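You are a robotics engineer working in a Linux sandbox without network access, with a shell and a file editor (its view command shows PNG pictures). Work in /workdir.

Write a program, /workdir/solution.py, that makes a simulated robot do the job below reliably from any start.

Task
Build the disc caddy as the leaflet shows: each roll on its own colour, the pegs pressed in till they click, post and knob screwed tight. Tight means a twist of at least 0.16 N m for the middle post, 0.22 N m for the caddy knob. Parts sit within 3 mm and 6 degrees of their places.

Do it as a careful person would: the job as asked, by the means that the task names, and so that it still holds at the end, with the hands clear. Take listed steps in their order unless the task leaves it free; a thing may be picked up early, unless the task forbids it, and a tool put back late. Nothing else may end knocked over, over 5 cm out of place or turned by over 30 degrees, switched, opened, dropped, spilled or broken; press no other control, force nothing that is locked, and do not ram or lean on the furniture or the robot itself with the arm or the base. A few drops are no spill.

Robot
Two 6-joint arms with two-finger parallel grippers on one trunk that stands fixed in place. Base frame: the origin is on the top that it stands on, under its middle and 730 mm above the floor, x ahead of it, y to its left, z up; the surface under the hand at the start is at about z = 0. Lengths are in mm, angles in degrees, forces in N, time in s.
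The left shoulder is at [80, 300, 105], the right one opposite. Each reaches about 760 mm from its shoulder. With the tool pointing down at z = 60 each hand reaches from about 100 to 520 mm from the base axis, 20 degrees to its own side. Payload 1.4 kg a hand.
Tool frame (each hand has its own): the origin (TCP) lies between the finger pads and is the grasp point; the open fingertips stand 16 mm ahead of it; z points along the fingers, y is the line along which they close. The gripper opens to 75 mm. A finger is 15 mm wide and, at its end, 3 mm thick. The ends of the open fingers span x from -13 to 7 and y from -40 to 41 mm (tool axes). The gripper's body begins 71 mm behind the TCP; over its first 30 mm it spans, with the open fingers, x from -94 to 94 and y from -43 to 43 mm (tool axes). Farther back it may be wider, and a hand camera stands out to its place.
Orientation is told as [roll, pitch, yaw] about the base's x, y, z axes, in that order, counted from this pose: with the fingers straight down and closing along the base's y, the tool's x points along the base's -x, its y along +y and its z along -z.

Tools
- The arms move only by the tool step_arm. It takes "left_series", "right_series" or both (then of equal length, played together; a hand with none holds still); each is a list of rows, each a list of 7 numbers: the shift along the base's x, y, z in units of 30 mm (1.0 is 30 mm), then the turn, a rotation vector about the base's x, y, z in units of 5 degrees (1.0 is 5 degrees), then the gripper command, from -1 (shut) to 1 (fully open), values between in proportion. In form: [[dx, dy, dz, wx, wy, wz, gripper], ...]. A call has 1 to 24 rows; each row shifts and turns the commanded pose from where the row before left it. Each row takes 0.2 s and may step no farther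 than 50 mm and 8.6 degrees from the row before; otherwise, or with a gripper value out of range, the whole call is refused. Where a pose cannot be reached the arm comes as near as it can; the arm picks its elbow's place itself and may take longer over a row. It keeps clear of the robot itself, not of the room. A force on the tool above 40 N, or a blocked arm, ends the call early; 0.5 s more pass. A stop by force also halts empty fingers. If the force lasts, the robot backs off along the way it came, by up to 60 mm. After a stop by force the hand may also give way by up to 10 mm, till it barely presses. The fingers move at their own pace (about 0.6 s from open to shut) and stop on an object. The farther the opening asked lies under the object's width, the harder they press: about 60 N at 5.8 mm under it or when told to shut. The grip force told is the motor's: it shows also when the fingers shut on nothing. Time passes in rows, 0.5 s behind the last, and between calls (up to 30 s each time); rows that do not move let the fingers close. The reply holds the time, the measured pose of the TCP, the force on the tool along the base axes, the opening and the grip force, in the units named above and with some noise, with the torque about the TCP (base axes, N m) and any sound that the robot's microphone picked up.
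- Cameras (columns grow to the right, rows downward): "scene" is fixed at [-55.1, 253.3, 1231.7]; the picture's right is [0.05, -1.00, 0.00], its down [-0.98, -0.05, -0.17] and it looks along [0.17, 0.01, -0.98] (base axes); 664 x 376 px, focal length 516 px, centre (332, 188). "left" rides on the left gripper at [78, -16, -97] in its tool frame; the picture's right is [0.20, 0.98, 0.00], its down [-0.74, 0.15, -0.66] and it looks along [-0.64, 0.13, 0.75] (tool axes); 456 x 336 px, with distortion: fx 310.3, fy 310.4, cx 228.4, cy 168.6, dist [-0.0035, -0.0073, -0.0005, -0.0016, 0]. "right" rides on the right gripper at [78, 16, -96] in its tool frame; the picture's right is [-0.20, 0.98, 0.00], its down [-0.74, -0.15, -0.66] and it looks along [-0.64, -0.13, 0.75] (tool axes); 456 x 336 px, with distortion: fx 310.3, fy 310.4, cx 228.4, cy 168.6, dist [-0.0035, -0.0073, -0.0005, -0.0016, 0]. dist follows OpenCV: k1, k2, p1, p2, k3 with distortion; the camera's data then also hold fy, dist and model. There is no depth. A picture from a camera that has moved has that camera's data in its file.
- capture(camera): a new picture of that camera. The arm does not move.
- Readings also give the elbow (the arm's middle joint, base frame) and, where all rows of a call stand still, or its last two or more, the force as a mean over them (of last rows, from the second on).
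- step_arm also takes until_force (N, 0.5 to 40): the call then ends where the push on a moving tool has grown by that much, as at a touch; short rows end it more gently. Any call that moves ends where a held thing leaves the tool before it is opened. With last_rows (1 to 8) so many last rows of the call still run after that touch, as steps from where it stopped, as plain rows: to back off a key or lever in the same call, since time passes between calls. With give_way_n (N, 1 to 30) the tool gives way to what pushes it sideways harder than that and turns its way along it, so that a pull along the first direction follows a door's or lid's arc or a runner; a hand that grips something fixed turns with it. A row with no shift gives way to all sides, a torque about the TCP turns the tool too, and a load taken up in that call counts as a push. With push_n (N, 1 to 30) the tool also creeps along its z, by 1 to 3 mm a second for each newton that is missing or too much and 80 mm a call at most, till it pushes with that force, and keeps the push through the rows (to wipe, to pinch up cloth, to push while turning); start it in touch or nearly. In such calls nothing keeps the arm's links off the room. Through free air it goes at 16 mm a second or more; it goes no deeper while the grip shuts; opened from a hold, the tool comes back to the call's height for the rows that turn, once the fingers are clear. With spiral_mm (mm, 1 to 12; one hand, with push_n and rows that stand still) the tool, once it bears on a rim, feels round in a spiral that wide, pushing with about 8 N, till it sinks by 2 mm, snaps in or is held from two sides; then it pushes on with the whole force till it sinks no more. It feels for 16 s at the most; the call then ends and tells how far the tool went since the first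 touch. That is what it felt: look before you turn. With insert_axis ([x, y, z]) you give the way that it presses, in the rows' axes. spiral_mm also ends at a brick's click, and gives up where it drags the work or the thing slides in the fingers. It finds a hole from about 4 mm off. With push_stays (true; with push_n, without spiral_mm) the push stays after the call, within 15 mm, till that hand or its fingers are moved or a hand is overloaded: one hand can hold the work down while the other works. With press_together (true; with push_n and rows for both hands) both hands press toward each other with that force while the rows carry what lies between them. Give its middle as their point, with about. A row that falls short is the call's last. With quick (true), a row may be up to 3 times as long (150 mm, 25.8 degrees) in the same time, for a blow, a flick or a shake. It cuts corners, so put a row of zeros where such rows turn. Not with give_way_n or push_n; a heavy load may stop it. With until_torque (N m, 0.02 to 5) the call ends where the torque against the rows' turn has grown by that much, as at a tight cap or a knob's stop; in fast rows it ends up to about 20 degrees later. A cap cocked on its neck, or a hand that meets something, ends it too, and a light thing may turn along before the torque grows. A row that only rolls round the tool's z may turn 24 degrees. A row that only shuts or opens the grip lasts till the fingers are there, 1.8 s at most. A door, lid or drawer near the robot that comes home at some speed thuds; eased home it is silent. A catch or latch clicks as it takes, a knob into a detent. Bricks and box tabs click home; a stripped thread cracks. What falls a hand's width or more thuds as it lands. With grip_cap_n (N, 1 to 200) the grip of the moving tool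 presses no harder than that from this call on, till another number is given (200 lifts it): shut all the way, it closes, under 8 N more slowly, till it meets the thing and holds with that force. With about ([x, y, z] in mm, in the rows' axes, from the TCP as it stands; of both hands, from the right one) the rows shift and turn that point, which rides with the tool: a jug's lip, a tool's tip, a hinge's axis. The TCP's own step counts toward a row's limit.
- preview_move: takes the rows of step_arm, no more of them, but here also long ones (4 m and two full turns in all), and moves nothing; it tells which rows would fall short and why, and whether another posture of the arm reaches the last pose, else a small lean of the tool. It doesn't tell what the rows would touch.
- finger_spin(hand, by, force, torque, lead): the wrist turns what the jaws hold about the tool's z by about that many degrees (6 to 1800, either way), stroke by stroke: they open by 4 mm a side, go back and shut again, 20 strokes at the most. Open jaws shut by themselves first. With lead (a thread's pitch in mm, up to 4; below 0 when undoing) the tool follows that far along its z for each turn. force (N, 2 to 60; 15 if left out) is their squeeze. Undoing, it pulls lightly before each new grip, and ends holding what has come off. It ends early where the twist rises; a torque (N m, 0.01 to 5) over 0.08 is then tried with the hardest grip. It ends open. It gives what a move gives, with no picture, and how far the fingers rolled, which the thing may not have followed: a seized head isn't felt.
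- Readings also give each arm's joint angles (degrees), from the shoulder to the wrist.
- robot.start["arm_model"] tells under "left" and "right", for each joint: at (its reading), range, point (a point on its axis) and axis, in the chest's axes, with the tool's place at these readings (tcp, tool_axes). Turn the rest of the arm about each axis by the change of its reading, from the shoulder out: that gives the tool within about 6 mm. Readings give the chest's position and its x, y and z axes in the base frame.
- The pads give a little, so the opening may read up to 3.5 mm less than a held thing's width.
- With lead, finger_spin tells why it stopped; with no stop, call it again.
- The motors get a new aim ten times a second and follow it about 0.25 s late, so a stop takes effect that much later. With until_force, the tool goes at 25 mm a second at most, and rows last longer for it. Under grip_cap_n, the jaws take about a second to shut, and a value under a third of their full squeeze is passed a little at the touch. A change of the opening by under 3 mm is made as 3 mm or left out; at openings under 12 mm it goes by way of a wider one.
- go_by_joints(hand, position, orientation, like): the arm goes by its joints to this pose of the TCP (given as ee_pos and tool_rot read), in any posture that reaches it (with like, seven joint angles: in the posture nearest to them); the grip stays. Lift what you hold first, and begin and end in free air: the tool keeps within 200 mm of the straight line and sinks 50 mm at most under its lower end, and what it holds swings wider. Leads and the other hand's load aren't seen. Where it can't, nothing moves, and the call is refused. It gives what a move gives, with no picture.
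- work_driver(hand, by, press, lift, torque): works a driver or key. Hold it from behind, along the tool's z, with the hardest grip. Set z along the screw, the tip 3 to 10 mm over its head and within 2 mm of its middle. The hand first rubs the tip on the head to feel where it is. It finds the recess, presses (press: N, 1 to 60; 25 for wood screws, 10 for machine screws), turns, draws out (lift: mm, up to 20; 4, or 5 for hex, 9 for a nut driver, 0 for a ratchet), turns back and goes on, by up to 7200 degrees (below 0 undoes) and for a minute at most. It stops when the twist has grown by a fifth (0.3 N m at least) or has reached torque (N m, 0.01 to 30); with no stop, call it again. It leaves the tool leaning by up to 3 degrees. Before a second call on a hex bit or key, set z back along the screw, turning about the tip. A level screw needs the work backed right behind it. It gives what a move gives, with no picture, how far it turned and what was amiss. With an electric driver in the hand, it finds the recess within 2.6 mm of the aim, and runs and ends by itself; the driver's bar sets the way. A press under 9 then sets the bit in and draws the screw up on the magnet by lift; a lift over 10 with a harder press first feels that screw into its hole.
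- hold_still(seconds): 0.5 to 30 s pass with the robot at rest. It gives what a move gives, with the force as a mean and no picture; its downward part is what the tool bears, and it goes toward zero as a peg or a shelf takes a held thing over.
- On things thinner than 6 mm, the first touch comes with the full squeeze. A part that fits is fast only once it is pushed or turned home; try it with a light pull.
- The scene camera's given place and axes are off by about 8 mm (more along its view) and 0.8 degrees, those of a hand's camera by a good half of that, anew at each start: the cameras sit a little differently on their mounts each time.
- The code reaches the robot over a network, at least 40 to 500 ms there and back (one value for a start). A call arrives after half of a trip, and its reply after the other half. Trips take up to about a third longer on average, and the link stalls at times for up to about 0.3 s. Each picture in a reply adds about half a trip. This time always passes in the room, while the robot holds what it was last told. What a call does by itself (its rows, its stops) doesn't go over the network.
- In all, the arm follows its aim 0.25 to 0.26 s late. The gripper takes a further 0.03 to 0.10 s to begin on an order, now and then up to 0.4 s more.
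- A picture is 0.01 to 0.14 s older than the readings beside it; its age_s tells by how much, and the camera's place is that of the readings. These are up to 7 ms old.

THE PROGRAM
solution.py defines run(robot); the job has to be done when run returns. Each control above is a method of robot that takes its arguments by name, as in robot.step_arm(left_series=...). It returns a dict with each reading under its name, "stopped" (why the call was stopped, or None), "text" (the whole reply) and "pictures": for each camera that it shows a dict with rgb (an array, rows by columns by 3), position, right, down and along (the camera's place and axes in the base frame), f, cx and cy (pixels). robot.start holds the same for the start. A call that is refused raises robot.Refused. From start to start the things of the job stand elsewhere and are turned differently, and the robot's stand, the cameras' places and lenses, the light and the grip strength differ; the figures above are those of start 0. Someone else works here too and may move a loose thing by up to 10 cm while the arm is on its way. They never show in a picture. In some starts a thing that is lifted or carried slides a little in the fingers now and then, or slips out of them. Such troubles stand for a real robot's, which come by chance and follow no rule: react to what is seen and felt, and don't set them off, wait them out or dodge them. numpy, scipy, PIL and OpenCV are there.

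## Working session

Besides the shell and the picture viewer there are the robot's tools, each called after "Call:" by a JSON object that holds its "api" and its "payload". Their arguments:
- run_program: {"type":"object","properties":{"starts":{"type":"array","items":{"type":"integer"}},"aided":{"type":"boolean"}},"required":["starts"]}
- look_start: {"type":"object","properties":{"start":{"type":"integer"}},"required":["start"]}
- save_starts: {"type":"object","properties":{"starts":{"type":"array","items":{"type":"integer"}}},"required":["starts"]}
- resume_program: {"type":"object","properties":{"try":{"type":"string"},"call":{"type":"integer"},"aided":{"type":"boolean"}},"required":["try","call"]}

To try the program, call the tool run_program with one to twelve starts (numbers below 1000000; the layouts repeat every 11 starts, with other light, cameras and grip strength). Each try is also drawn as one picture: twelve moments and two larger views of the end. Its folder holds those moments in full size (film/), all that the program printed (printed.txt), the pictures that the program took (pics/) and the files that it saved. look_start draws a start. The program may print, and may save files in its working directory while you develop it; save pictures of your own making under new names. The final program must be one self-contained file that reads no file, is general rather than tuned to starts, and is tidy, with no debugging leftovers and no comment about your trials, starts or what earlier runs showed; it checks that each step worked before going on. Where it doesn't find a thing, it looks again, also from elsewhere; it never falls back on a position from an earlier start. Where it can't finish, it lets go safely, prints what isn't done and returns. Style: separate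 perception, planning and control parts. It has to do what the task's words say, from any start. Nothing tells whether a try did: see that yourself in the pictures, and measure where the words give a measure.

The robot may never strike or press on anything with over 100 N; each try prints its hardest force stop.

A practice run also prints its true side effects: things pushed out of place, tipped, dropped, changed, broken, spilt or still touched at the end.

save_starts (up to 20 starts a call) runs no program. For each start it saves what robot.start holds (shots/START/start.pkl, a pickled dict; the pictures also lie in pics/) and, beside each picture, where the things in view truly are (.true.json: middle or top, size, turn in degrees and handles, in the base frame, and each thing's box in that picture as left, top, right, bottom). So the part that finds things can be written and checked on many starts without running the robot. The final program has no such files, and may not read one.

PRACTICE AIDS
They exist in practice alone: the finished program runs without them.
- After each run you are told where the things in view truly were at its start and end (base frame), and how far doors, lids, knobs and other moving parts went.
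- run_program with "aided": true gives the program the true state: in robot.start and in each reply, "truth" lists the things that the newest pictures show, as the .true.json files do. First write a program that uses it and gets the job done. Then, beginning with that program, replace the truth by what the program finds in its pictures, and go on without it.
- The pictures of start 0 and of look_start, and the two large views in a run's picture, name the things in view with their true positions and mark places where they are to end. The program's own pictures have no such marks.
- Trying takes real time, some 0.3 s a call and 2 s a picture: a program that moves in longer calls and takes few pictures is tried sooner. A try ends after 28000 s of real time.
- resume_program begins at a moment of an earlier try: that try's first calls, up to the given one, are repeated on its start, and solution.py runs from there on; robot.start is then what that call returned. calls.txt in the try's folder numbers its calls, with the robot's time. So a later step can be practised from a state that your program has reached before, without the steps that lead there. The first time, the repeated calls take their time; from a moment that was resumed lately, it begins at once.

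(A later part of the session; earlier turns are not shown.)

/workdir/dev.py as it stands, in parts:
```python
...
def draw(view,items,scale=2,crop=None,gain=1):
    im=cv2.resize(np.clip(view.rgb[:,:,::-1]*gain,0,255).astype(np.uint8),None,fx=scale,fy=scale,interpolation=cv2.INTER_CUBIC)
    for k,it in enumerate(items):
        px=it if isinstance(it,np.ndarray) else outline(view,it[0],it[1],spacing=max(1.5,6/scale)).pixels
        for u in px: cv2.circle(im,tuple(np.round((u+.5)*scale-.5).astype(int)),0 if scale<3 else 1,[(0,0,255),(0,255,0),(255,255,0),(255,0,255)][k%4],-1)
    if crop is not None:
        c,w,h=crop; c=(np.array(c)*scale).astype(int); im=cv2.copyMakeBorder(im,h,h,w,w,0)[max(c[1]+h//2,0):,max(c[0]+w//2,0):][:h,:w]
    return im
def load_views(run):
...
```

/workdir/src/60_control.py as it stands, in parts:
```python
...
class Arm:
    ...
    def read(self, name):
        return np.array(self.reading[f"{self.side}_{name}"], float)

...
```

```bash
cd /workdir && ls runs/069_start165/pics | grep png | sort -n | sed -n '92,112p' | tr '\n' ' '; cat runs/069_start165/calls.txt | sed -n '668,700p' | cut -c1-160
```

```text
650_left.png 655_left.png 661_left.png 663_left.png 685_left.png 688_left.png 691_left.png 699_left.png 701_left.png 715_left.png 718_left.png 720_left.png 728_left.png 730_left.png 760_left.png 762_left.png 765_left.png 768_left.png 770_left.png 772_left.png 774_left.png 668 1148.2 s step_arm
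669 1150.9 s step_arm
670 1153.8 s step_arm
671 1156.1 s step_arm
672 1156.6 s capture
673 1159.3 s step_arm
674 1159.8 s capture
675 1161.7 s step_arm
676 1163.6 s step_arm
677 1164.8 s step_arm
678 1166.5 s step_arm
679 1168.1 s step_arm
680 1169.8 s step_arm
681 1171.5 s step_arm
682 1173.2 s step_arm
683 1174.9 s step_arm
684 1177.2 s step_arm
685 1178.8 s step_arm
686 1180.3 s step_arm
687 1181.5 s step_arm
688 1182.9 s step_arm
689 1184.3 s step_arm
690 1185.6 s step_arm
691 1187.5 s step_arm
692 1188.8 s step_arm
693 1190.2 s step_arm
694 1191.9 s step_arm
695 1193.5 s step_arm
696 1194.7 s step_arm
697 1196.4 s step_arm
698 1197.6 s step_arm
699 1200.2 s step_arm
700 1202.5 s step_arm
```

```bash
cd /workdir && ls runs/069_start165/pics | grep png | sort -n | awk -F_ '$1>=655 && $1<=740' | tr '\n' ' '; echo; cat dev.py | head -60
```

```text
655_left.png 661_left.png 663_left.png 685_left.png 688_left.png 691_left.png 699_left.png 701_left.png 715_left.png 718_left.png 720_left.png 728_left.png 730_left.png 
import glob, pickle, sys, json
for f in sorted(glob.glob('/workdir/src/*.py')): exec(compile(open(f).read(),f,'exec'))
from mont import montage, bgr
np.set_printoptions(precision=2,suppress=True,linewidth=170)
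def draw(view,items,scale=2,crop=None,gain=1):
    im=cv2.resize(np.clip(view.rgb[:,:,::-1]*gain,0,255).astype(np.uint8),None,fx=scale,fy=scale,interpolation=cv2.INTER_CUBIC)
    for k,it in enumerate(items):
        px=it if isinstance(it,np.ndarray) else outline(view,it[0],it[1],spacing=max(1.5,6/scale)).pixels
        for u in px: cv2.circle(im,tuple(np.round((u+.5)*scale-.5).astype(int)),0 if scale<3 else 1,[(0,0,255),(0,255,0),(255,255,0),(255,0,255)][k%4],-1)
    if crop is not None:
        c,w,h=crop; c=(np.array(c)*scale).astype(int); im=cv2.copyMakeBorder(im,h,h,w,w,0)[max(c[1]+h//2,0):,max(c[0]+w//2,0):][:h,:w]
    return im
def load_views(run):
    start,LOG=pickle.load(open(f'/workdir/runs/{run}/log.pkl','rb')); V={}; last=None
    files=sorted(f for f in glob.glob(f'/workdir/runs/{run}/pics/*.png') if not f.split('/')[-1].startswith('000'))
    files.sort(key=lambda f:int(f.split('/')[-1].split('_')[0])); files=files[len(files)-sum(e['kind']=='capture' for e in LOG):]
    for e in LOG:
        if e['kind']=='capture': last=e
        if e['kind']=='view':
            side=e['side']; m=dict(last['meta'][side]); m['rgb']=cv2.imread(files[last['pic']-1])[:,:,::-1]
            v=View(m,e['mount']); v.hide(c.reshape(8,3) for c in hand_sections(e['opening'],HAND_BOXES[:1])); v.angles=e['angles']; v.pose=e['pose']; v.e=e; v.n=last['n']; v.index=e['pic']; V[e['pic']]=v
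    return start,LOG,V
def note(*a): print(*a)
def load_ck(run,name,n=None):
    class U(pickle.Unpickler):
        def persistent_load(s,n): return globals()[n]
    job,extra=U(open(f'/workdir/runs/{run}/ck_{name}.pkl','rb')).load()
    kinds={k.name:k for k in [POST,PEG,LID,COLLAR,KNOB,*ROLLS.values()]}
    for p in job.world.parts: p.kind=kinds[p.kind.name]; p.shape=p.kind.shape
    job.world.base.shape=BASE_SHAPE; job.world.rack.shape=RACK_SHAPE
    return job if not extra else (job,extra)
def peaks(scores, spots, apart, count):
    """The indices of the best spots that lie apart."""
    scores, found = scores.copy(), []
    while len(found) < count and scores.max() > 0:
        found.append(int(scores.argmax()))
        scores[np.linalg.norm(spots - spots[found[-1]], axis=1) < apart] = 0
    return found
```

```bash
cd /workdir && cat > /tmp/v165.py <<'E'
exec(open('/workdir/dev.py').read())
s,L,V=load_views('069_start165')
ims=[draw(V[k],[],2) for k in (97,101,102,103)]
cv2.imwrite('/tmp/v165.png',np.vstack([np.hstack(ims[:2]),np.hstack(ims[2:])]))
E
python3 /tmp/v165.py
```

```text
(no output)
```

View /tmp/v165.png

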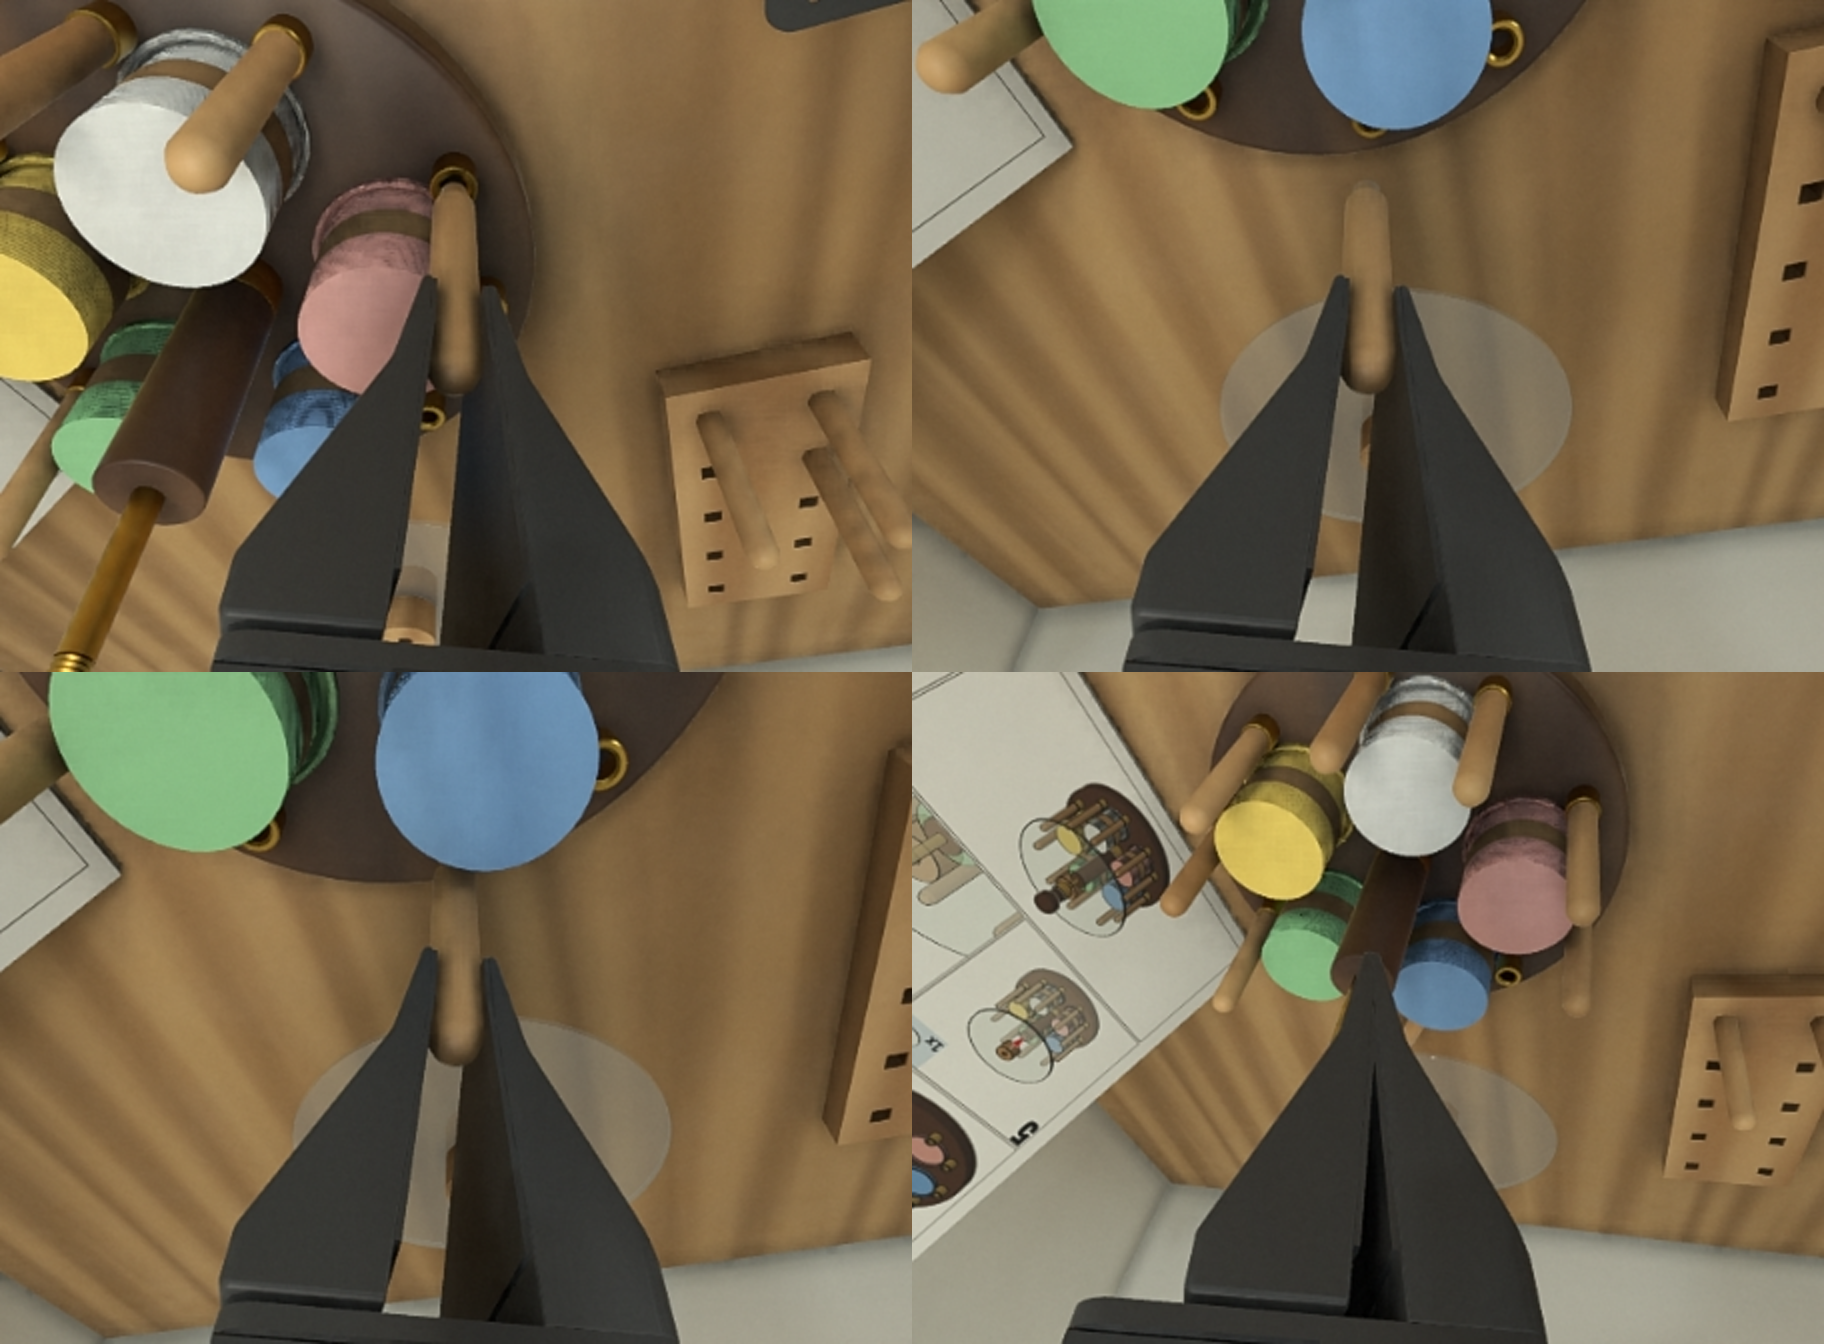

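```bash
cd /workdir && cat src/35_world*
```

```text
# ======================================================================================
# Perception: what stands where
# ======================================================================================

GLIMPSED, FOUND, SURE = 0.18, 0.3, 0.45


@dataclass(eq=False)
class Thing:
    shape: Shape
    pose: np.ndarray = None

    @property
    def position(self):
        return self.pose[:3, 3]

    @property
    def cylinders(self):
        """Upright cylinders (x, y, radius, top) round the thing."""
        lean = length(self.pose[:2, 2])
        slices = np.array([(x, y, z, radius) for x, y, radius, bottom, top in self.shape.bulk
                           for z in np.linspace(top, bottom, round(lean * (top - bottom) / 8) + 1)])
        centres = carry(self.pose, slices[:, :3])
        return np.c_[centres[:, :2], slices[:, 3], centres[:, 2] + lean * slices[:, 3]]


@dataclass(eq=False)
class Part(Thing):
    """A part of the kit, with its place on the base. A peg also has its place in the rack."""
    kind: Kind = None
    seat: np.ndarray = None
    hole: np.ndarray = None
    threaded: bool = False
    mounted: bool = False
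    last_seen: np.ndarray = None

    @staticmethod
    def of(kind, seat, hole=None):
        return Part(kind.shape, None, kind, np.array(seat, float), hole)

    @property
    def lying(self):
        return is_lying(self.pose)


def standing(spot, yaw=0.0):
    return pose_of((spot[0], spot[1], 0), rot_z(yaw))


def is_lying(pose):
    return pose[2, 2] < 0.7


def levelled(pose):
    return standing(pose[:3, 3], heading(pose[:3, 0]))


def spots_round(point, reach, step=2.5):
    return table_spots(point[:2] - reach, point[:2] + reach + 1, step)


def abreast(view, pose, distance):
    """A pose, and the same to its left and right in a picture."""
    return [shifted(pose, aside * view.pose[:3, 0] * [1, 1, 0]) for aside in (0, -distance, distance)]


def find_mount(view, mount, opening):
    """Where the camera sits on the hand, from the fingers' outline in its picture."""
    shape, view = finger_shape(opening), view.seen_from(mount)
    starts = [pose_of(mount[:3, :2] @ shift) for shift in itertools.product((0, -7, 7), repeat=2)]
    fit = best_fit(fit_pose(view, shape, np.eye(4), [6, 6, 6, 0.02, 0.02, 0.02], reaches=(16, 12, 8, 5, 3, 2, 2),
                            start=start) for start in starts)
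    return shifted(mount, -fit.pose[:3, 3])


def search_base(views, filled=(), spots=None):
    """The likeliest level pose of the base, and its score."""
    spots = table_spots(TABLE_LOW, TABLE_HIGH, 5) if spots is None else spots
    centres = spots[np.argsort(-sifted_scores(views, BASE_EDGE, spots))[:250]]
    fronts = [polar(1, angle) for angle in range(0, 360, 6)]
    centres, fronts = np.repeat(centres, len(fronts), 0), np.tile(fronts, (len(centres), 1))
    scores = probe_scores(views, base_probe(filled), centres, fronts=fronts)
    return standing(centres[scores.argmax()], heading(fronts[scores.argmax()])), float(scores.max())


def search_rack(views, filled, free):
    """The likeliest pose of the rack, given which of its holes have pegs in them, and its score."""
    spots = table_spots(TABLE_LOW, TABLE_HIGH, 2.5)
    rows, columns = (len(np.unique(spots[:, k])) for k in (0, 1))
    maps, best = [], (None, 0.0)
    for probe in (HOLE_PROBE, PEG.probe):
        scores = sifted_scores(views, probe, spots + RACK_HOLES[0][2] * UP) * free(spots)
        maps.append(np.pad(cv2.dilate(scores.reshape(rows, -1).astype(np.float32), np.ones((2, 2))), 40))
    for yaw in range(0, 360, 2):
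        corners = np.round(np.array(RACK_HOLES) @ rot_z(yaw).T / 2.5).astype(int) + 40
        total = np.mean([maps[full][i:i + rows, j:j + columns] for full, (i, j, _) in zip(filled, corners)], 0)
        if total.max() > best[1]:
            best = standing(spots[total.argmax()] - 1.25, yaw), float(total.max())
    return best


class World:
    """The kit as last seen. A part that is in the hand, or has not been found, has no pose."""

    def __init__(self, overview):
        self.room = Room(overview)
        self.base, self.rack = Thing(BASE_SHAPE), Thing(RACK_SHAPE)
        self.post = Part.of(POST, BASE_TOP * UP)
        self.rolls = {colour: Part.of(ROLLS[colour], POCKETS[colour] + BASE_TOP * UP) for colour in COLOURS}
        self.pegs = [Part.of(PEG, socket + (SOCKET_TOP - 10.5) * UP, hole) for socket, hole in zip(SOCKETS, RACK_HOLES)]
        self.lid, self.collar, self.knob = Part.of(LID, 114 * UP), Part.of(COLLAR, 140 * UP), Part.of(KNOB, 156 * UP)
        self.footprints, self.setbacks, self.base_in_doubt = [], [], False

    @property
    def parts(self):
        return [*self.rolls.values(), self.post, self.lid, self.collar, self.knob, *self.pegs]

    @property
    def steps(self):
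        """The parts of each step, in the leaflet's order."""
        return [[self.post], list(self.rolls.values()), self.pegs, [self.lid], [self.collar], [self.knob]]

    @property
    def filled(self):
        return [colour for colour, roll in self.rolls.items() if roll.mounted]

    @property
    def caddy_shape(self):
        return BASE_SHAPE.joined((part.shape, part.seat) for part in self.parts if part.mounted)

    def things(self, *but):
        return [thing for thing in (self.base, self.rack, *self.parts) if thing.pose is not None and thing not in but]

    def cylinders(self, *but):
        return np.vstack([np.zeros((0, 4))] + [thing.cylinders for thing in self.things(*but)])

    def ground(self, spots, margin, *but):
        """The height of the known things and of the robot within margin of each spot of the table."""
        heights = np.zeros(len(spots))
        for cylinder in np.vstack([self.cylinders(*but), ROBOT_CYLINDERS]):
            heights = np.maximum(heights, cylinder[3] * (spans(spots, cylinder) < cylinder[2] + margin))
        return heights

    def free(self, spots, *but):
        """Which spots of the table are not taken by a known thing or by the robot."""
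        return self.ground(spots, 4, *but) == 0

    def kit_area(self, step, margin=0.0):
        """Spots of the table that lie between places where things of the kit have stood, or within margin of those."""
        hull = cv2.convexHull(np.array(self.footprints, np.float32))
        spots = table_spots(TABLE_LOW, TABLE_HIGH, step)
        return spots[[cv2.pointPolygonTest(hull, spot[:2].tolist(), True) >= -margin for spot in spots]]

    def set_base(self, pose):
        self.base.pose = levelled(pose)
        for part in self.parts:
            if part.mounted:
                part.pose = self.base.pose @ pose_of(part.seat)

    def set_mounted(self, part):
        part.mounted, part.pose = True, self.base.pose @ pose_of(part.seat)

    def take_up(self, part):
        part.pose = part.hole = None

    def lose(self, part):
        """Forget where a part is, and with a peg in the rack also the rack and its other pegs."""
        lost = [part] if part.hole is None else [peg for peg in self.pegs if peg.hole is not None]
        for thing in lost:
            thing.last_seen, thing.pose = (part if part.hole is None else self.rack).position, None
        if part.hole is not None:
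            self.rack.pose = None

    def set_rack(self, pose):
        self.rack.pose = levelled(pose)
        for peg in self.pegs:
            if peg.hole is not None:
                peg.pose = self.rack.pose @ pose_of(peg.hole)

    def search(self, views, part, least, spots=None):
        """Search the table for a loose part that stands upright. Gives whether it was found."""
        spots = table_spots(TABLE_LOW, TABLE_HIGH, 2.5) if spots is None else spots
        spots = spots[self.free(spots, part)]
        scores = sifted_scores(views, part.kind.probe, spots)
        note("search", part.kind.name, [(*spots[k].round().tolist(), round(float(scores[k]), 2)) for k in peaks(scores, spots, 30, 2)])  # DEV
        if len(spots) == 0 or scores.max() < least:
            return False
        part.pose = standing(spots[scores.argmax()])
        return True

    def search_fallen(self, views, part):
        """Search for a part that lies on its side or stands on something. Gives whether it was found.

        If it was not, the likeliest place is kept for a closer look."""
        kind, spots, guesses = part.kind, self.kit_area(max(part.kind.radius / 4, 3), 80), []
        spots += np.outer(self.ground(spots, 0), UP)
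        for axis in [UP] + [polar(1, angle) for angle in np.arange(0, 360, 600 / kind.height)]:
            feet = spots + kind.resting(axis)[:3, 3]
            scores = sifted_scores(views, kind.probe if axis is UP else kind.probe.lit(), feet, axis)
            guesses.append((scores.max(), shifted(kind.resting(axis), spots[scores.argmax()])))
        guesses.sort(key=lambda guess: -guess[0])
        fitted = [[self.fit_fallen(view, part, pose, 8) for view in views] for _, pose in guesses[:10]]
        for (score, pose), fits in zip(guesses, fitted): note("fallen", round(score, 2), pose[:3, 3], pose[:3, 2], [(round(f.support, 2), f.count) for f in fits if f.count > 30])  # DEV
        evidence = [sum(fit.count for fit in fits if fit.support > 0.8) for fits in fitted]
        pose = best_fit(fitted[np.argmax(evidence)]).pose
        if max(evidence) < 90:
            part.last_seen = pose[:3, 3]
            return False
        part.pose = pose if is_lying(pose) else pose_of(pose[:3, 3])
        return True

    def fit_fallen(self, view, part, pose, reach):
        middle = pose_of(carry(pose, part.kind.height / 3 * UP))
        return fit_pose(view, part.shape, pose, [reach, reach, 3, 4, 4, 6], self.things(part),
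                        (10, 8, 5, 3, 2, 2), middle)

    def search_pegs(self, views):
        """Search the table for the rack with the pegs that are still in it."""
        pegs = [peg for peg in self.pegs if peg.hole is not None]
        pose, score = search_rack(views, [peg in pegs for peg in self.pegs],
                                  lambda spots: self.free(spots, self.rack, *pegs))
        note("rack", pose[:3, 3], heading(pose[:3, 0]), score)  # DEV
        if score > 0.8 * FOUND:
            self.set_rack(pose)
        return score > 0.8 * FOUND

    def search_again(self, views, part, least, near=None):
        if part.hole is not None:
            return self.search_pegs(views)
        views = [view.without(self.things(part, self.lid)) for view in views]
        return self.search(views, part, least, None if near is None else spots_round(near, 160))

    def search_base_again(self, views):
        """Search for the base round where it was. Gives whether it was found."""
        pose, _ = search_base(views, self.filled, spots_round(self.base.position, 130, 5))
        fit = best_fit(fit_pose(view, self.caddy_shape, pose, [10, 10, 1.5, 0.4, 0.4, 5], (), (14, 10, 6, 4, 3, 2, 2),
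                                start=start) for view in views for start in (pose, self.base.pose))
        note("base again", difference(fit.pose, self.base.pose), fit.support, fit.count)  # DEV
        if fit.support > 0.5:
            self.set_base(fit.pose)
            self.base_in_doubt = False
        return fit.support > 0.5

    def sight_base(self, view):
        """The base's pose in the axes of a camera whose own pose is only roughly known, or None."""
        pose, score = search_base([view], self.filled)
        fit = fit_pose(view, self.caddy_shape, pose, [30, 30, 30, 6, 6, 6], reaches=(20, 14, 10, 6, 4, 3, 2, 2))
        return inverse(view.pose) @ fit.pose if score > 0.2 and fit.support > 0.6 else None

    def take_in(self, views):
        """Search a survey for all that has not been found yet. A glimpse will do, as a closer look follows."""
        for part in self.parts:
            if part.pose is None and part.hole is None:
                self.search(views, part, GLIMPSED)
        if self.rack.pose is None:
            self.search_pegs(views)
        self.room.refine_walls(views)
        self.room.add_leaflets(views, self.cylinders())
        note("walls", self.room.left, self.room.right)  # DEV
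        self.footprints += [thing.position[:2] for thing in self.things()]

    def locate(self, view, part, reach=10.0):
        """Measure a loose part within reach of where it was. Gives its pose as this picture has it, or None."""
        if part.hole is not None:
            return self.locate_in_rack(view, part)
        if part.lying:
            return self.locate_lying(view, part, reach)
        spots, height = spots_round(part.position, reach), part.position[2]
        scores = probe_scores([view], part.kind.probe, spots + height * UP)
        starts = [raised(standing(spots[scores.argmax()]), height), *abreast(view, part.pose, 5)]
        fit, wide = (best_fit(fit_pose(view, part.shape, part.pose, [reach, reach, rise, 0.3, 0.3, 0.01],
                                       self.things(part), reaches, start=start) for start in starts)
                     for rise, reaches in ((1.2, (8, 5, 3, 2, 2)), (2.5, (18, 12, 8, 5, 3, 2, 2))))
        if wide.beats(fit):
            fit = wide
        note("locate", part.kind.name, fit.pose[:3, 3] - part.position, round(fit.support, 2), fit.count, round(scores.max(), 2))  # DEV
        if fit.support + scores.max() < 0.75 or fit.count < 12:
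            return None
        part.pose = raised(standing(fit.pose[:3, 3]), height)
        return fit.pose

    def locate_lying(self, view, part, reach):
        aside = 0.7 * reach * np.cross(part.pose[:3, 2], UP)
        fit = best_fit(self.fit_fallen(view, part, shifted(part.pose, k * aside), reach) for k in (0, -1, 1))
        note("lying", part.kind.name, difference(fit.pose, part.pose), round(fit.support, 2), fit.count)  # DEV
        if fit.support < 0.55:
            return None
        part.pose = fit.pose
        return fit.pose

    def locate_in_rack(self, view, part):
        """Measure the rack with its pegs and its empty holes, and then one peg."""
        pegs = [peg for peg in self.pegs if peg.hole is not None]
        shape = RACK_SHAPE.joined(zip((PEG.shape if peg in pegs else HOLE_SHAPE for peg in self.pegs), RACK_HOLES))
        fit = best_fit(fit_pose(view, shape, self.rack.pose, [8, 8, 1.5, 0.4, 0.4, 4], self.things(self.rack, *pegs),
                                (10, 7, 5, 3, 2, 2), start=start) for start in abreast(view, self.rack.pose, 10))
        note("rack", difference(fit.pose, self.rack.pose), round(fit.support, 2), fit.count)  # DEV
        if fit.support < 0.55:
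            return None
        self.set_rack(fit.pose)
        expected = fit.pose @ pose_of(part.hole)
        fit = fit_pose(view, part.shape, expected, [0.6, 0.6, 0.2, 0.3, 0.3, 0.01], self.things(part), (4, 3, 2, 2))
        note("in rack", difference(fit.pose, expected), round(fit.support, 2), fit.count)  # DEV
        return fit.pose if fit.support > 0.45 else expected

    def locate_base(self, view, load=None):
        """Measure the base with what is on it. Gives its pose as this picture has it, or None."""
        mounted = [part for part in self.parts if part.mounted]
        others = self.things(self.base, *mounted) + ([] if load is None else [load])
        fit = fit_pose(view, self.caddy_shape, self.base.pose, [4, 4, 1.5, 0.4, 0.4, 3], others, (14, 8, 5, 3, 2, 2))
        note("base", difference(fit.pose, self.base.pose), round(fit.support, 2), fit.count)  # DEV
        if fit.support < 0.4 or fit.count < 40:
            return None
        self.set_base(fit.pose)
        return fit.pose

    def locate_seated(self, view, part, gap):
        """Measure a part that is about gap above its seat. Gives its pose and its offset from the seat, or None."""
        expected = self.base.pose @ pose_of(part.seat + gap * UP)
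        part.pose = None
        base = self.locate_base(view, Thing(part.shape, expected))
        if base is None:
            part.pose = expected
            return None
        seat = base @ pose_of(part.seat)
        fit = best_fit(fit_pose(view, part.shape, raised(seat, gap), [0.8, 0.8, 5, 1, 1, 0.01], self.things(),
                                start=raised(seat, gap + rise)) for rise in (-3, 0, 3, 6))
        offset = difference(inverse(seat) @ fit.pose, np.eye(4))
        note("seated", part.kind.name, offset, round(fit.support, 2), fit.count)  # DEV
        part.pose = self.base.pose @ pose_of(part.seat + offset[:3])
        return (fit.pose, offset) if fit.support > 0.55 else None

    def locate_held(self, view, tool, part, held):
        """Measure a part's pose in the tool's axes, or None. It can slide and tip between the pads."""
        pose, pads = tool @ held, tool @ pose_of(PAD)
        fit = fit_pose(view, part.shape, pose, [1.0, 0.3, 2.0, 0.3, 0.5, 0.1], self.things(), (8, 5, 3, 2, 2), pads)
        starts = [raised(swung(pose, pads[:3, 3], turn(tip * tool[:3, 1])), -slide)
                  for slide in (0, 4, 8, 13) for tip in (0, -8, 8)]
        slid = best_fit(fit_pose(view, part.shape, pose, [4, 0.3, 8, 0.3, 5, 0.1], self.things(), (8, 5, 3, 2, 2),
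                                 pads, start) for start in starts)
        note("held", part.kind.name, *(x for f in (fit, slid) for x in (difference(inverse(tool) @ f.pose, held), round(f.support, 2), f.count)))  # DEV
        if slid.beats(fit):
            fit = slid
        return inverse(tool) @ fit.pose if fit.support > 0.45 else None

    def search_held(self, view, tool, part, held):
        """The likeliest pose in the tool's axes of a part that may have slid or swung far between the pads."""
        pads = tool @ pose_of(PAD)
        still = fit_pose(view, part.shape, tool @ held, [1, 0.3, 2, 0.3, 0.5, 0.1], self.things(), frame=pads)
        if still.support > 0.75:
            return held
        aside, along = np.cross(held[1, :3], UP), np.arange(-12, part.kind.height - part.kind.grip_height, 6)
        starts = [swung(tool @ held @ pose_of(across * aside - slide * UP), pads[:3, 3], turn(tip * tool[:3, 1]))
                  for across in (0, -9, 9) for slide in along
                  for tip in (0, -10, 10, -22, 22, -35, 35, -50, 50, -70, 70, -90, 90)]
        fit = max((fit_pose(view, part.shape, start, [4, 0.3, 4, 0.3, 5, 0.1], self.things(), (8, 5, 3, 2, 2), pads)
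                   for start in starts), key=lambda fit: fit.count * fit.support ** 2)
        note("held search", part.kind.name, difference(inverse(tool) @ fit.pose, held), round(fit.support, 2), fit.count)  # DEV
        return inverse(tool) @ fit.pose if fit.support > 0.6 and fit.beats(still) else held
```

```bash
cd /workdir && cat src/50_planning*; cat mk.sh; ls
```

```text
# ======================================================================================
# Planning
# ======================================================================================

KIT_REACH = 600.0
BETWEEN_ARMS, SELF_GUARD = 65.0, 65.0
ROOM_TO_TAKE, ROOM_TO_LET_GO, AMPLE = 16.0, 8.0, 25.0
# Grips on a lying part, told by the pitch that the fingers would have if the part stood
RIGHTING_PITCHES, CARRYING_PITCHES = (70, 60, -50, -60, 50, -43, -70), (90, -90, 75, -75, 105, -105)
# Grips for getting a part out of a corner
STEEP_PITCHES = (-16, -24, -32, -40, 42, 50)


def at_height(pose, height):
    return raised(pose, height - pose[2, 3])


def distance_from_link(points, start, end):
    along = np.clip((points - start) @ (end - start) / length(end - start) ** 2, 0, 1)[:, None]
    return np.linalg.norm(points - start - along * (end - start), axis=1).min()


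def distance_from_cylinder(points, x, y, radius, top):
    """The least distance of some points from an upright cylinder; below 0 inside it."""
    side, over = np.hypot(points[:, 0] - x, points[:, 1] - y) - radius, points[:, 2] - top
    gaps = np.sqrt(np.maximum(side, 0) ** 2 + np.maximum(over, 0) ** 2) + np.minimum(np.maximum(side, over), 0)
    return gaps.min(initial=np.inf)


def load_points(shape, held):
    """Points round a held shape, in the tool's axes."""
    return carry(held, [(x, y, z) + polar(radius, angle) for x, y, radius, *heights in shape.bulk
                        for z in heights for angle in np.arange(0, 360, min(45, 600 / radius))])


def grip_of(kind, pitch):
    """The pose in the tool's axes of an upright part that has the pads on its axis."""
    pose = tool_pose(kind.grip_height * UP, 0, pitch)
    return inverse(shifted(pose, -pose[:3, :3] @ PAD))


def holding(held, foot, yaw):
    """The tool, facing as nearly as it can along yaw, that has a part at the pose foot and at held in its own axes."""
    across = foot[:3, :3].T @ polar(1, yaw + 90)
    return foot @ pose_of(rotation=rot_z(heading(across) - heading(held[1]))) @ inverse(held)


def squared(held):
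    """A part's pose in the tool's axes once the pads have centred it."""
    axis = unit(held[:3, 2] * [1, 0, 1])
    return pose_of(held[:3, 3] * [1, 0, 1], np.c_[np.cross([0, 1, 0], axis), [0, 1, 0], axis])


def joint_path(*stations):
    path = []
    for start, goal in zip(stations, stations[1:]):
        path += list(np.linspace(start, goal, int(abs(goal - start).max() / 3) + 2)[1:])
    return path


def straight_path(model, start, goal):
    """Joint readings along the straight line between two tool poses."""
    step = difference(goal, start)
    count = int(max(length(step[:3]) / 15, length(step[3:]) / 5)) + 1
    return [model.angles(nudged(start, step * (k + 1) / count)) for k in range(count)]


def turning_path(model, start, centre, angle):
    """Joint readings for a turn about the vertical through centre."""
    angles = np.linspace(0, angle, int(abs(angle) / 4) + 2)[1:]
    return [model.angles(swung(start, centre, rot_z(part))) for part in angles]


class Planner:
    """Plans for one arm and its load among what is known, leaving out the things in but."""

    def __init__(self, arm, other, world, load, but):
        self.model, self.allows, self.world, self.but = arm.model, arm.allows, world, but
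        self.hand = np.vstack([hand_points(round(arm.opening), 12), load])
        things = world.cylinders(*but)
        self.floor = max(POST.height, *things[:, 3], 0) + 15
        self.other_upper_arm = other.model.links(other.angles)[:2]
        other_arm = np.linspace(other.model.foot, carry(other.tool, (-110, 0, -160)), 5)
        self.cylinders = np.vstack([things, ROBOT_CYLINDERS, [(x, y, 60, 900) for x, y, _ in other_arm]])

    def clearance(self, pose, points):
        """How far points in the tool's axes stay from the things, the room and the robot itself."""
        points, q = carry(pose, points), self.model.angles(pose)
        if q is None:
            return -99.0
        shoulder, elbow, wrist = self.model.links(q)
        own = distance_from_link(points, shoulder, elbow) - UPPER_ARM_RADIUS
        points = np.vstack([points, carry(wrist, WRIST_MOTOR)])
        other = distance_from_link(points, *self.other_upper_arm) - UPPER_ARM_RADIUS - BETWEEN_ARMS
        least = min(own, other, self.world.room.clearance(points), AMPLE)
        low, high = points.min(0) - AMPLE, points.max(0) + AMPLE
        outside = np.maximum(low[:2] - self.cylinders[:, :2], self.cylinders[:, :2] - high[:2]).max(1)
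        for x, y, radius, top in self.cylinders[(outside < self.cylinders[:, 2]) & (self.cylinders[:, 3] > low[2])]:
            least = min(least, distance_from_cylinder(points[points[:, 2] < top + AMPLE], x, y, radius, top))
        return float(least)

    def permitted(self, pose, rise, depth, opening):
        """Whether the robot's own guard lets the tool go from rise above a pose to depth below it."""
        closer = shifted(pose, -polar(3, self.model.bearing(pose[:3, 3])))
        points = carry(raised(closer, -depth), hand_points(FULL_OPENING))
        if all(distance_from_cylinder(points, *fixed) > SELF_GUARD for fixed in ROBOT_CYLINDERS if fixed[3] > 50):
            return True
        return self.allows([raised(closer, rise), raised(closer, -depth)], opening)

    def reachable(self, pose, margin=4.0):
        """The pose, tipped outward and untwisted about the tool's point as the wrist needs; None if out of reach."""
        axis = polar(1, self.model.bearing(pose[:3, 3]) - 90)
        for tilt in np.arange(0, 56, 1.5):
            tipped = pose_of(pose[:3, 3], turn(axis * tilt) @ pose[:3, :3])
            q = self.model.angles(tipped)
            excess = 0 if q is None else abs(q[5]) - JOINT_RANGE[5, 1] + margin
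            if excess > 0:
                untwist = math.copysign(1.3 * excess + 0.5, q[5] * self.model.chain.sign)
                tipped = tipped @ pose_of(rotation=rot_z(untwist))
                q = self.model.angles(tipped)
            if joint_margin(q) >= margin:
                return tipped
        return None

    def above(self, pose):
        """The lowest reachable pose over this one at which hand and load are above all things."""
        for _ in range(12):
            tipped = self.reachable(pose)
            lack = 0 if tipped is None else self.floor - carry(tipped, self.hand)[:, 2].min()
            if lack < 1:
                break
            pose = raised(pose, lack + 1)
        return tipped

    def leads_to(self, over, pose):
        """Whether a higher pose is clear and needs little tipping."""
        return over is not None and length(difference(over, pose)[3:]) < 33 and self.clearance(over, self.hand) > 1

    def highest(self, pose, rise):
        """The highest pose, up to rise over this one, that leads to it."""
        options = (self.reachable(raised(pose, height)) for height in np.arange(rise, 0, -12))
        return next((option for option in options if self.leads_to(option, pose)), pose)

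    def lookout(self, lens, pose):
        """A pose somewhat over this one, low enough for the camera to have much of the base in its picture."""
        view = copy.copy(lens)
        for rise in (38, 26, 14):
            over = self.highest(pose, rise)
            view.pose = over @ self.model.mount
            if len(outline(view, self.world.caddy_shape, self.world.base.pose).points) > 200:
                break
        return over

    def gate(self, pose):
        """The pose over this one that is above all things, or else as high as the arm gets there."""
        over = self.above(pose)
        return over if self.leads_to(over, pose) else self.highest(pose, 150)

    def upright_path(self, pose, start, goal):
        """Joint readings on the vertical through a pose from one height of the tool to another."""
        heights = np.linspace(start, goal, int(abs(goal - start) / 12) + 2)[1:]
        poses = [self.reachable(at_height(pose, height), 2.0) for height in heights]
        return [None if pose is None else self.model.angles(pose) for pose in poses]

    def crossing(self, first, last):
        """A short path of joint readings between two high poses that keeps well clear, else the clearest, or None.

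        Near a tight end it is enough to draw away from what is close."""
        ground, model = self.model.foot * [1, 1, 0], self.model
        stations = [model.angles(first), model.angles(last)]
        ends = [(first, self.clearance(first, self.hand) - 1), (last, max(self.clearance(last, self.hand) - 1, 0))]

        def room_at(pose):
            clearance = self.clearance(pose, self.hand)
            leaving = any(clearance > least + length((pose - end)[:3, 3]) / 10 for end, least in ends)
            return AMPLE if leaving else clearance

        @functools.cache
        def room(one, other):
            return min(room_at(model.tool(q)) for q in joint_path(stations[one], stations[other])[::2])

        if room(0, 1) > 12:
            return joint_path(*stations)
        vias = [self.above(tool_pose(ground + polar(reach, bearing) + self.floor * UP, bearing))
                for bearing in range(-90, 91, 20) for reach in (210, 290)]
        stations += [model.angles(via) for via in vias if via is not None]
        chains = [(0, *stops, 1) for count in range(3)
                  for stops in itertools.permutations(range(2, len(stations)), count)]
        chains.sort(key=lambda chain: sum(length((stations[i] - stations[k]) * [2, 1, 1, 0.5, 0.5, 0.3]) + 10
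                                          for i, k in zip(chain, chain[1:])))
        for wanted in (12, 6, 1):
            for chain in chains:
                if all(room(*edge) > wanted for edge in zip(chain, chain[1:])):
                    return joint_path(*(stations[k] for k in chain))
        return None

    def route(self, start, goal):
        """Three legs of joint readings: up from start, across above the things, and down to goal. Or None."""
        first, last = self.gate(start), self.gate(goal)
        across = self.crossing(first, last)
        if across is None:
            return None
        return (self.upright_path(start, start[2, 3], first[2, 3]) if first[2, 3] > start[2, 3] + 1 else [], across,
                self.upright_path(goal, last[2, 3], goal[2, 3]) if last[2, 3] > goal[2, 3] + 1 else [])

    def overhead(self, spot, yaw, pitch, margin=25.0):
        """A pose with the fingers above all things at a spot, or None if it is too close to anything."""
        pose = self.reachable(tool_pose((spot[0], spot[1], self.floor + margin), yaw, pitch))
        clear = pose is not None and self.clearance(pose, hand_points(FULL_OPENING)) > margin - 10
        return pose if clear else None

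    def viewing_pose(self, lens, part, yaw):
        """A pose above all things, facing along yaw if it can, from which the camera sees a part past the fingers."""
        view, hand = copy.copy(lens), hand_points(FULL_OPENING)
        for swing, distance in itertools.product((0, -35, 35, -70, 70, -110, 110, 180), range(0, 200, 15)):
            pose = self.above(tool_pose(part.position - polar(distance, yaw + swing), yaw + swing))
            if pose is not None:
                view.pose = pose @ self.model.mount
                pixels = view.project(carry(part.pose, np.outer(np.linspace(0, part.kind.height, 4), UP)))
                framed = pixels[:, 1].min() > 50 and abs(pixels - view.centre).max() < 150
                if framed and view.shows(pixels).all() and self.clearance(pose, hand) > 8:
                    return pose
        return None

    def parking_pose(self):
        """High up, and swung outward as far as the room allows."""
        foot, sign = self.model.foot, self.model.chain.sign
        poses = [self.reachable(tool_pose(foot + polar(190, sign * bearing) + 160 * UP, sign * bearing, 20))
                 for bearing in range(45, -30, -5)]
        return next((pose for pose in poses if self.clearance(pose, hand_points(FULL_OPENING)) > 20), poses[-1])

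    def survey_poses(self, lens, count, spots=None):
        """Poses from which the hand's camera sees the spots, or the table round this arm, from two sides."""
        foot, room = self.model.foot, self.world.room
        middle = foot if self.world.base.pose is None else self.world.base.position
        if spots is None:
            spots = table_spots((50, room.right), (520, room.left - 40), 30)
            spots = spots[self.world.free(spots, *self.world.things())]
            spots = spots[np.maximum(spans(spots, foot), spans(spots, middle)) < KIT_REACH]
        options, view = [], copy.copy(lens)
        stances = [(190, 0), (190, 14), (260, 14)]
        for bearing, yaw, (reach, pitch) in itertools.product(range(-90, 91, 15), range(-100, 101, 50), stances):
            pose = self.overhead(foot + polar(reach, bearing), bearing + yaw, pitch)
            if pose is not None and length((pose[:3, 3] - middle)[:2]) < KIT_REACH:
                view.pose = pose @ self.model.mount
                ends = [spots, spots + 70 * UP]
                seen = np.all([view.shows(view.project(points), 20) for points in ends], axis=0)
                distance = np.linalg.norm(spots - view.eye, axis=1)
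                options.append((pose, seen * np.clip(1.6 - distance / 560, 0, 1)))
        chosen, need = [], np.ones(len(spots))
        while options and len(chosen) < count:
            pose, gain = options.pop(int(np.argmax([gain @ need for _, gain in options])))
            chosen.append(pose)
            need *= 1 - 0.8 * gain
        return sorted(chosen, key=lambda pose: self.model.bearing(pose[:3, 3]))

    def calibration_poses(self, centre, count):
        """Poses as unlike as can be, from which the camera sees the whole base between the open fingers."""
        model, bearing, options = self.model, self.model.bearing(centre), []
        for yaw, distance, pitch in itertools.product(range(-90, 91, 15), range(50, 351, 25), (0, 15, 30)):
            spot = centre - polar(distance, bearing + yaw)
            pose = self.overhead(spot, bearing + yaw, pitch) if spot[0] < centre[0] + 20 else None
            if pose is not None:
                x, y, depth = carry(inverse(pose @ model.mount), centre + BASE_TOP * UP)
                if abs(x / depth) < 0.25 and -0.3 < y / depth < -0.05:
                    options.append((model.angles(pose), pose, depth))
        options = [option for option in options if option[2] < min(depth for *_, depth in options) + 110]
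        chosen = [min(options, key=lambda option: abs(option[0][5]) + option[2])] if options else []
        while 0 < len(chosen) < count:
            chosen.append(max(options, key=lambda option: min(
                length((option[0] - other[0]) * [1, 1, 1, 1, 1, 0.4]) for other in chosen)))
        return [pose for _, pose, _ in sorted(chosen, key=lambda option: option[0][5])]

    def grasp_merit(self, kind, held, place, yaw, rise, room, rival=-99.0):
        """How good it is to hold a part so at a place and to move it straight up by rise; below 0 by what it lacks.

        The reckoning ends early where it cannot beat the merit of a rival."""
        pose, foot, hand = holding(held, place, yaw), place[:3, 3], hand_points(kind.grip_width + room, 5)
        margin = min(self.model.margin(raised(pose, height)) for height in (0, rise)) - 2.5
        if margin < 0:
            return margin - 2
        failed = any(length(step[:2]) < 40 and length(step[3:]) < 20
                     for step in (difference(pose, setback) for setback in self.world.setbacks))
        merit = 25 + min(margin, 6) - abs(yaw - self.model.bearing(foot)) / 30 - 15 * failed
        if merit + 12 <= rival:
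            return merit
        clearance, over_table = self.clearance(pose, hand) - 2, carry(pose, hand)[:, 2].min() - 1.5
        if min(clearance, over_table) < 0:
            return min(clearance, over_table)
        merit += min(clearance, 12)
        if merit <= rival:
            return merit
        eye, middle = carry(pose, self.model.mount[:3, 3]), carry(place, np.outer([0.05, 0.3, 0.6], kind.height * UP))
        near = [thing for thing in self.world.things(*self.but) if length(thing.position - foot) < 220]
        return merit - 4 * np.mean(np.any([thing.shape.blocks(thing.pose, middle, eye, 3) for thing in near], axis=0))

    def best_yaw(self, kind, held, place, rise, room, depth=4.0):
        """The merit and the yaw of the best way to hold a part at a place."""
        yaws = [self.model.bearing(place[:3, 3]) + twist for twist in sorted(range(-130, 131, 5), key=abs)]
        yaws = [yaw for yaw in yaws if abs(polar(1, yaw + 90) @ place[:3, 2]) < 0.05]
        while True:
            best = (-99.0, 0.0)
            for yaw in yaws:
                best = max(best, (self.grasp_merit(kind, held, place, yaw, rise, room, best[0]), yaw))
            if best[0] < -2 or self.permitted(holding(held, place, best[1]), rise, depth, kind.grip_width + room):
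                return best
            yaws.remove(best[1])

    def taking(self, part, held):
        return self.best_yaw(part.kind, held, part.pose, 15, ROOM_TO_TAKE)

    @functools.cache
    def taking_merit(self, part, pitch):
        return self.taking(part, grip_of(part.kind, pitch))[0]

    def giving(self, kind, held, foot):
        if foot[2] < 1:
            return self.best_yaw(kind, held, pose_of(foot), 15, ROOM_TO_LET_GO)
        return self.best_yaw(kind, held, pose_of(foot), kind.entry + 5, ROOM_TO_LET_GO, 18 if kind is PEG else 4)

    def widest_stroke(self, kind, held, foot):
        """The first and the last yaw of the widest clockwise turn that the hand can give a part."""
        def free(yaw):
            return (self.grasp_merit(kind, held, pose_of(foot), yaw, 2, ROOM_TO_TAKE) > 0
                    and self.permitted(holding(held, pose_of(foot), yaw), 2, 2, kind.grip_width + ROOM_TO_TAKE))

        yaws = self.model.bearing(foot) + np.arange(105, -106, -7.5)
        runs = [list(run) for good, run in itertools.groupby(yaws, free) if good]
        return max(((run[0], run[-1]) for run in runs), key=lambda ends: ends[0] - ends[1], default=(0, 0))

    def best_strokes(self, kind, foot):
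        """The grip with which a part is best screwed down, and the first and the last yaw of its strokes."""
        options = [(pitch, *self.widest_stroke(kind, grip_of(kind, pitch), foot)) for pitch in kind.pitches]
        pitch, first, last = max(options, key=lambda option: (option[1] - option[2]) * (1 - option[0] / 60))
        return grip_of(kind, pitch), first, last

    def best_grip(self, part, goal, steep=False):
        """The grip with which a part is best taken and stood upright at goal, or None."""
        kind, best, rank = part.kind, None, 0.0
        for k, pitch in enumerate(STEEP_PITCHES if steep else RIGHTING_PITCHES if part.lying else kind.pitches):
            grip, merit = grip_of(kind, pitch), self.taking_merit(part, pitch)
            if merit - 1.5 * k > rank:
                merit = min(merit, self.giving(kind, grip, goal)[0])
            if merit - 1.5 * k > rank:
                best, rank = grip, merit - 1.5 * k
        note("grip", kind.name, None if best is None else round(math.degrees(math.asin(-best[0, 2]))), round(rank))  # DEV
        return best

    def turning_round(self, part, spots):
        """How to lay a fallen part where it can be stood up: the grip, its new pose and the tool's. Or None."""
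        kind = part.kind
        merits = {pitch: self.taking_merit(part, pitch) for pitch in CARRYING_PITCHES}
        least = max(min(max(merits.values()) - 1, 0), -4)
        grips = [grip_of(kind, pitch) for pitch, merit in merits.items() if merit > least]
        for spot, angle in itertools.product(spots, range(0, 360, 30)):
            laid = replace(part, pose=shifted(kind.resting(polar(1, angle)), spot))
            if not self.world.ground(laid.cylinders, kind.radius + 12, part).any():
                for grip in grips:
                    merit, yaw = self.taking(laid, grip)
                    if merit > 0 and self.best_grip(laid, spot) is not None:
                        return grip, laid.pose, holding(grip, raised(laid.pose, -2), yaw)
        return None

    def free_spots(self, part, taker):
        """Places among the kit's own things with room for a part, those handy for this arm and one at taker first."""
        spots = self.world.kit_area(20.0)
        things = np.vstack([self.world.cylinders(part), ROBOT_CYLINDERS])
        room = (spans(spots[:, None], things) - things[:, 2]).min(1) - part.kind.radius
        strain = np.max([abs(spans(spots, foot) - 330) for foot in (self.model.foot, taker)], 0)
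        cost = strain - 4 * np.minimum(room, 40)
        return [spots[k] for k in np.argsort(cost) if room[k] > 15]


#!/bin/bash
# usage: mk.sh [RUN CK CALL] [extra.py] -> solution.py with the development log
cd /workdir; cat src/*.py $4 devlog.py > solution.py
if [ -n "$1" ]; then echo "RESUME = ('$1', '$2', $3)" >> solution.py; else echo "RESUME = None" >> solution.py; fi
python -m py_compile solution.py
__pycache__
bak
bk.sh
dev.py
devba.py
devlog.py
devpeaks.txt
e1.py
e2.py
e3.py
e4.py
e5.py
ed.py
explib.py
f_drop.py
f_look.py
f_pegs.py
f_rod.py
f_stop.py
fake.py
final.sh
m1.py
m2.py
m3.py
m4.py
mk.sh
mont.py
nt.sh
old
p_mast.py
p_self.py
pics
pk.sh
runs
shots
show.py
sm.sh
solution.py
src
start0
synth.py
t10.py
t11.py
t12.py
t13.py
t14.py
t15.py
t16.py
t17.py
t18.py
t19.py
t20.py
t21.py
t22.py
t23.py
t24.py
t25.py
t26.py
t27.py
t28.py
t29.py
t30.py
t31.py
t32.py
t33.py
t34.py
t35.py
t36.py
t37.py
t38.py
t4.py
t40.py
t41.py
t42.py
t43.py
t44.py
t45.py
t46.py
t47.py
t48.py
t49.py
t5.py
t50.py
t51.py
t52.py
t53.py
t54.py
t55.py
t56.py
t57.py
t58.py
t6.py
t60.py
t61.py
t62.py
t63.py
t64.py
t65.py
t66.py
t67.py
t68.py
t69.py
t7.py
t70.py
t71.py
t72.py
t73.py
t74.py
t75.py
t76.py
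t77.py
t8.py
t80.py
t81.py
t82.py
t83.py
t84.py
t85.py
t86.py
t87.py
t88.py
t89.py
t9.py
t90.py
t91.py
t92.py
t93.py
tmp
x1.py
x2.py
x3.py
x4.py
```

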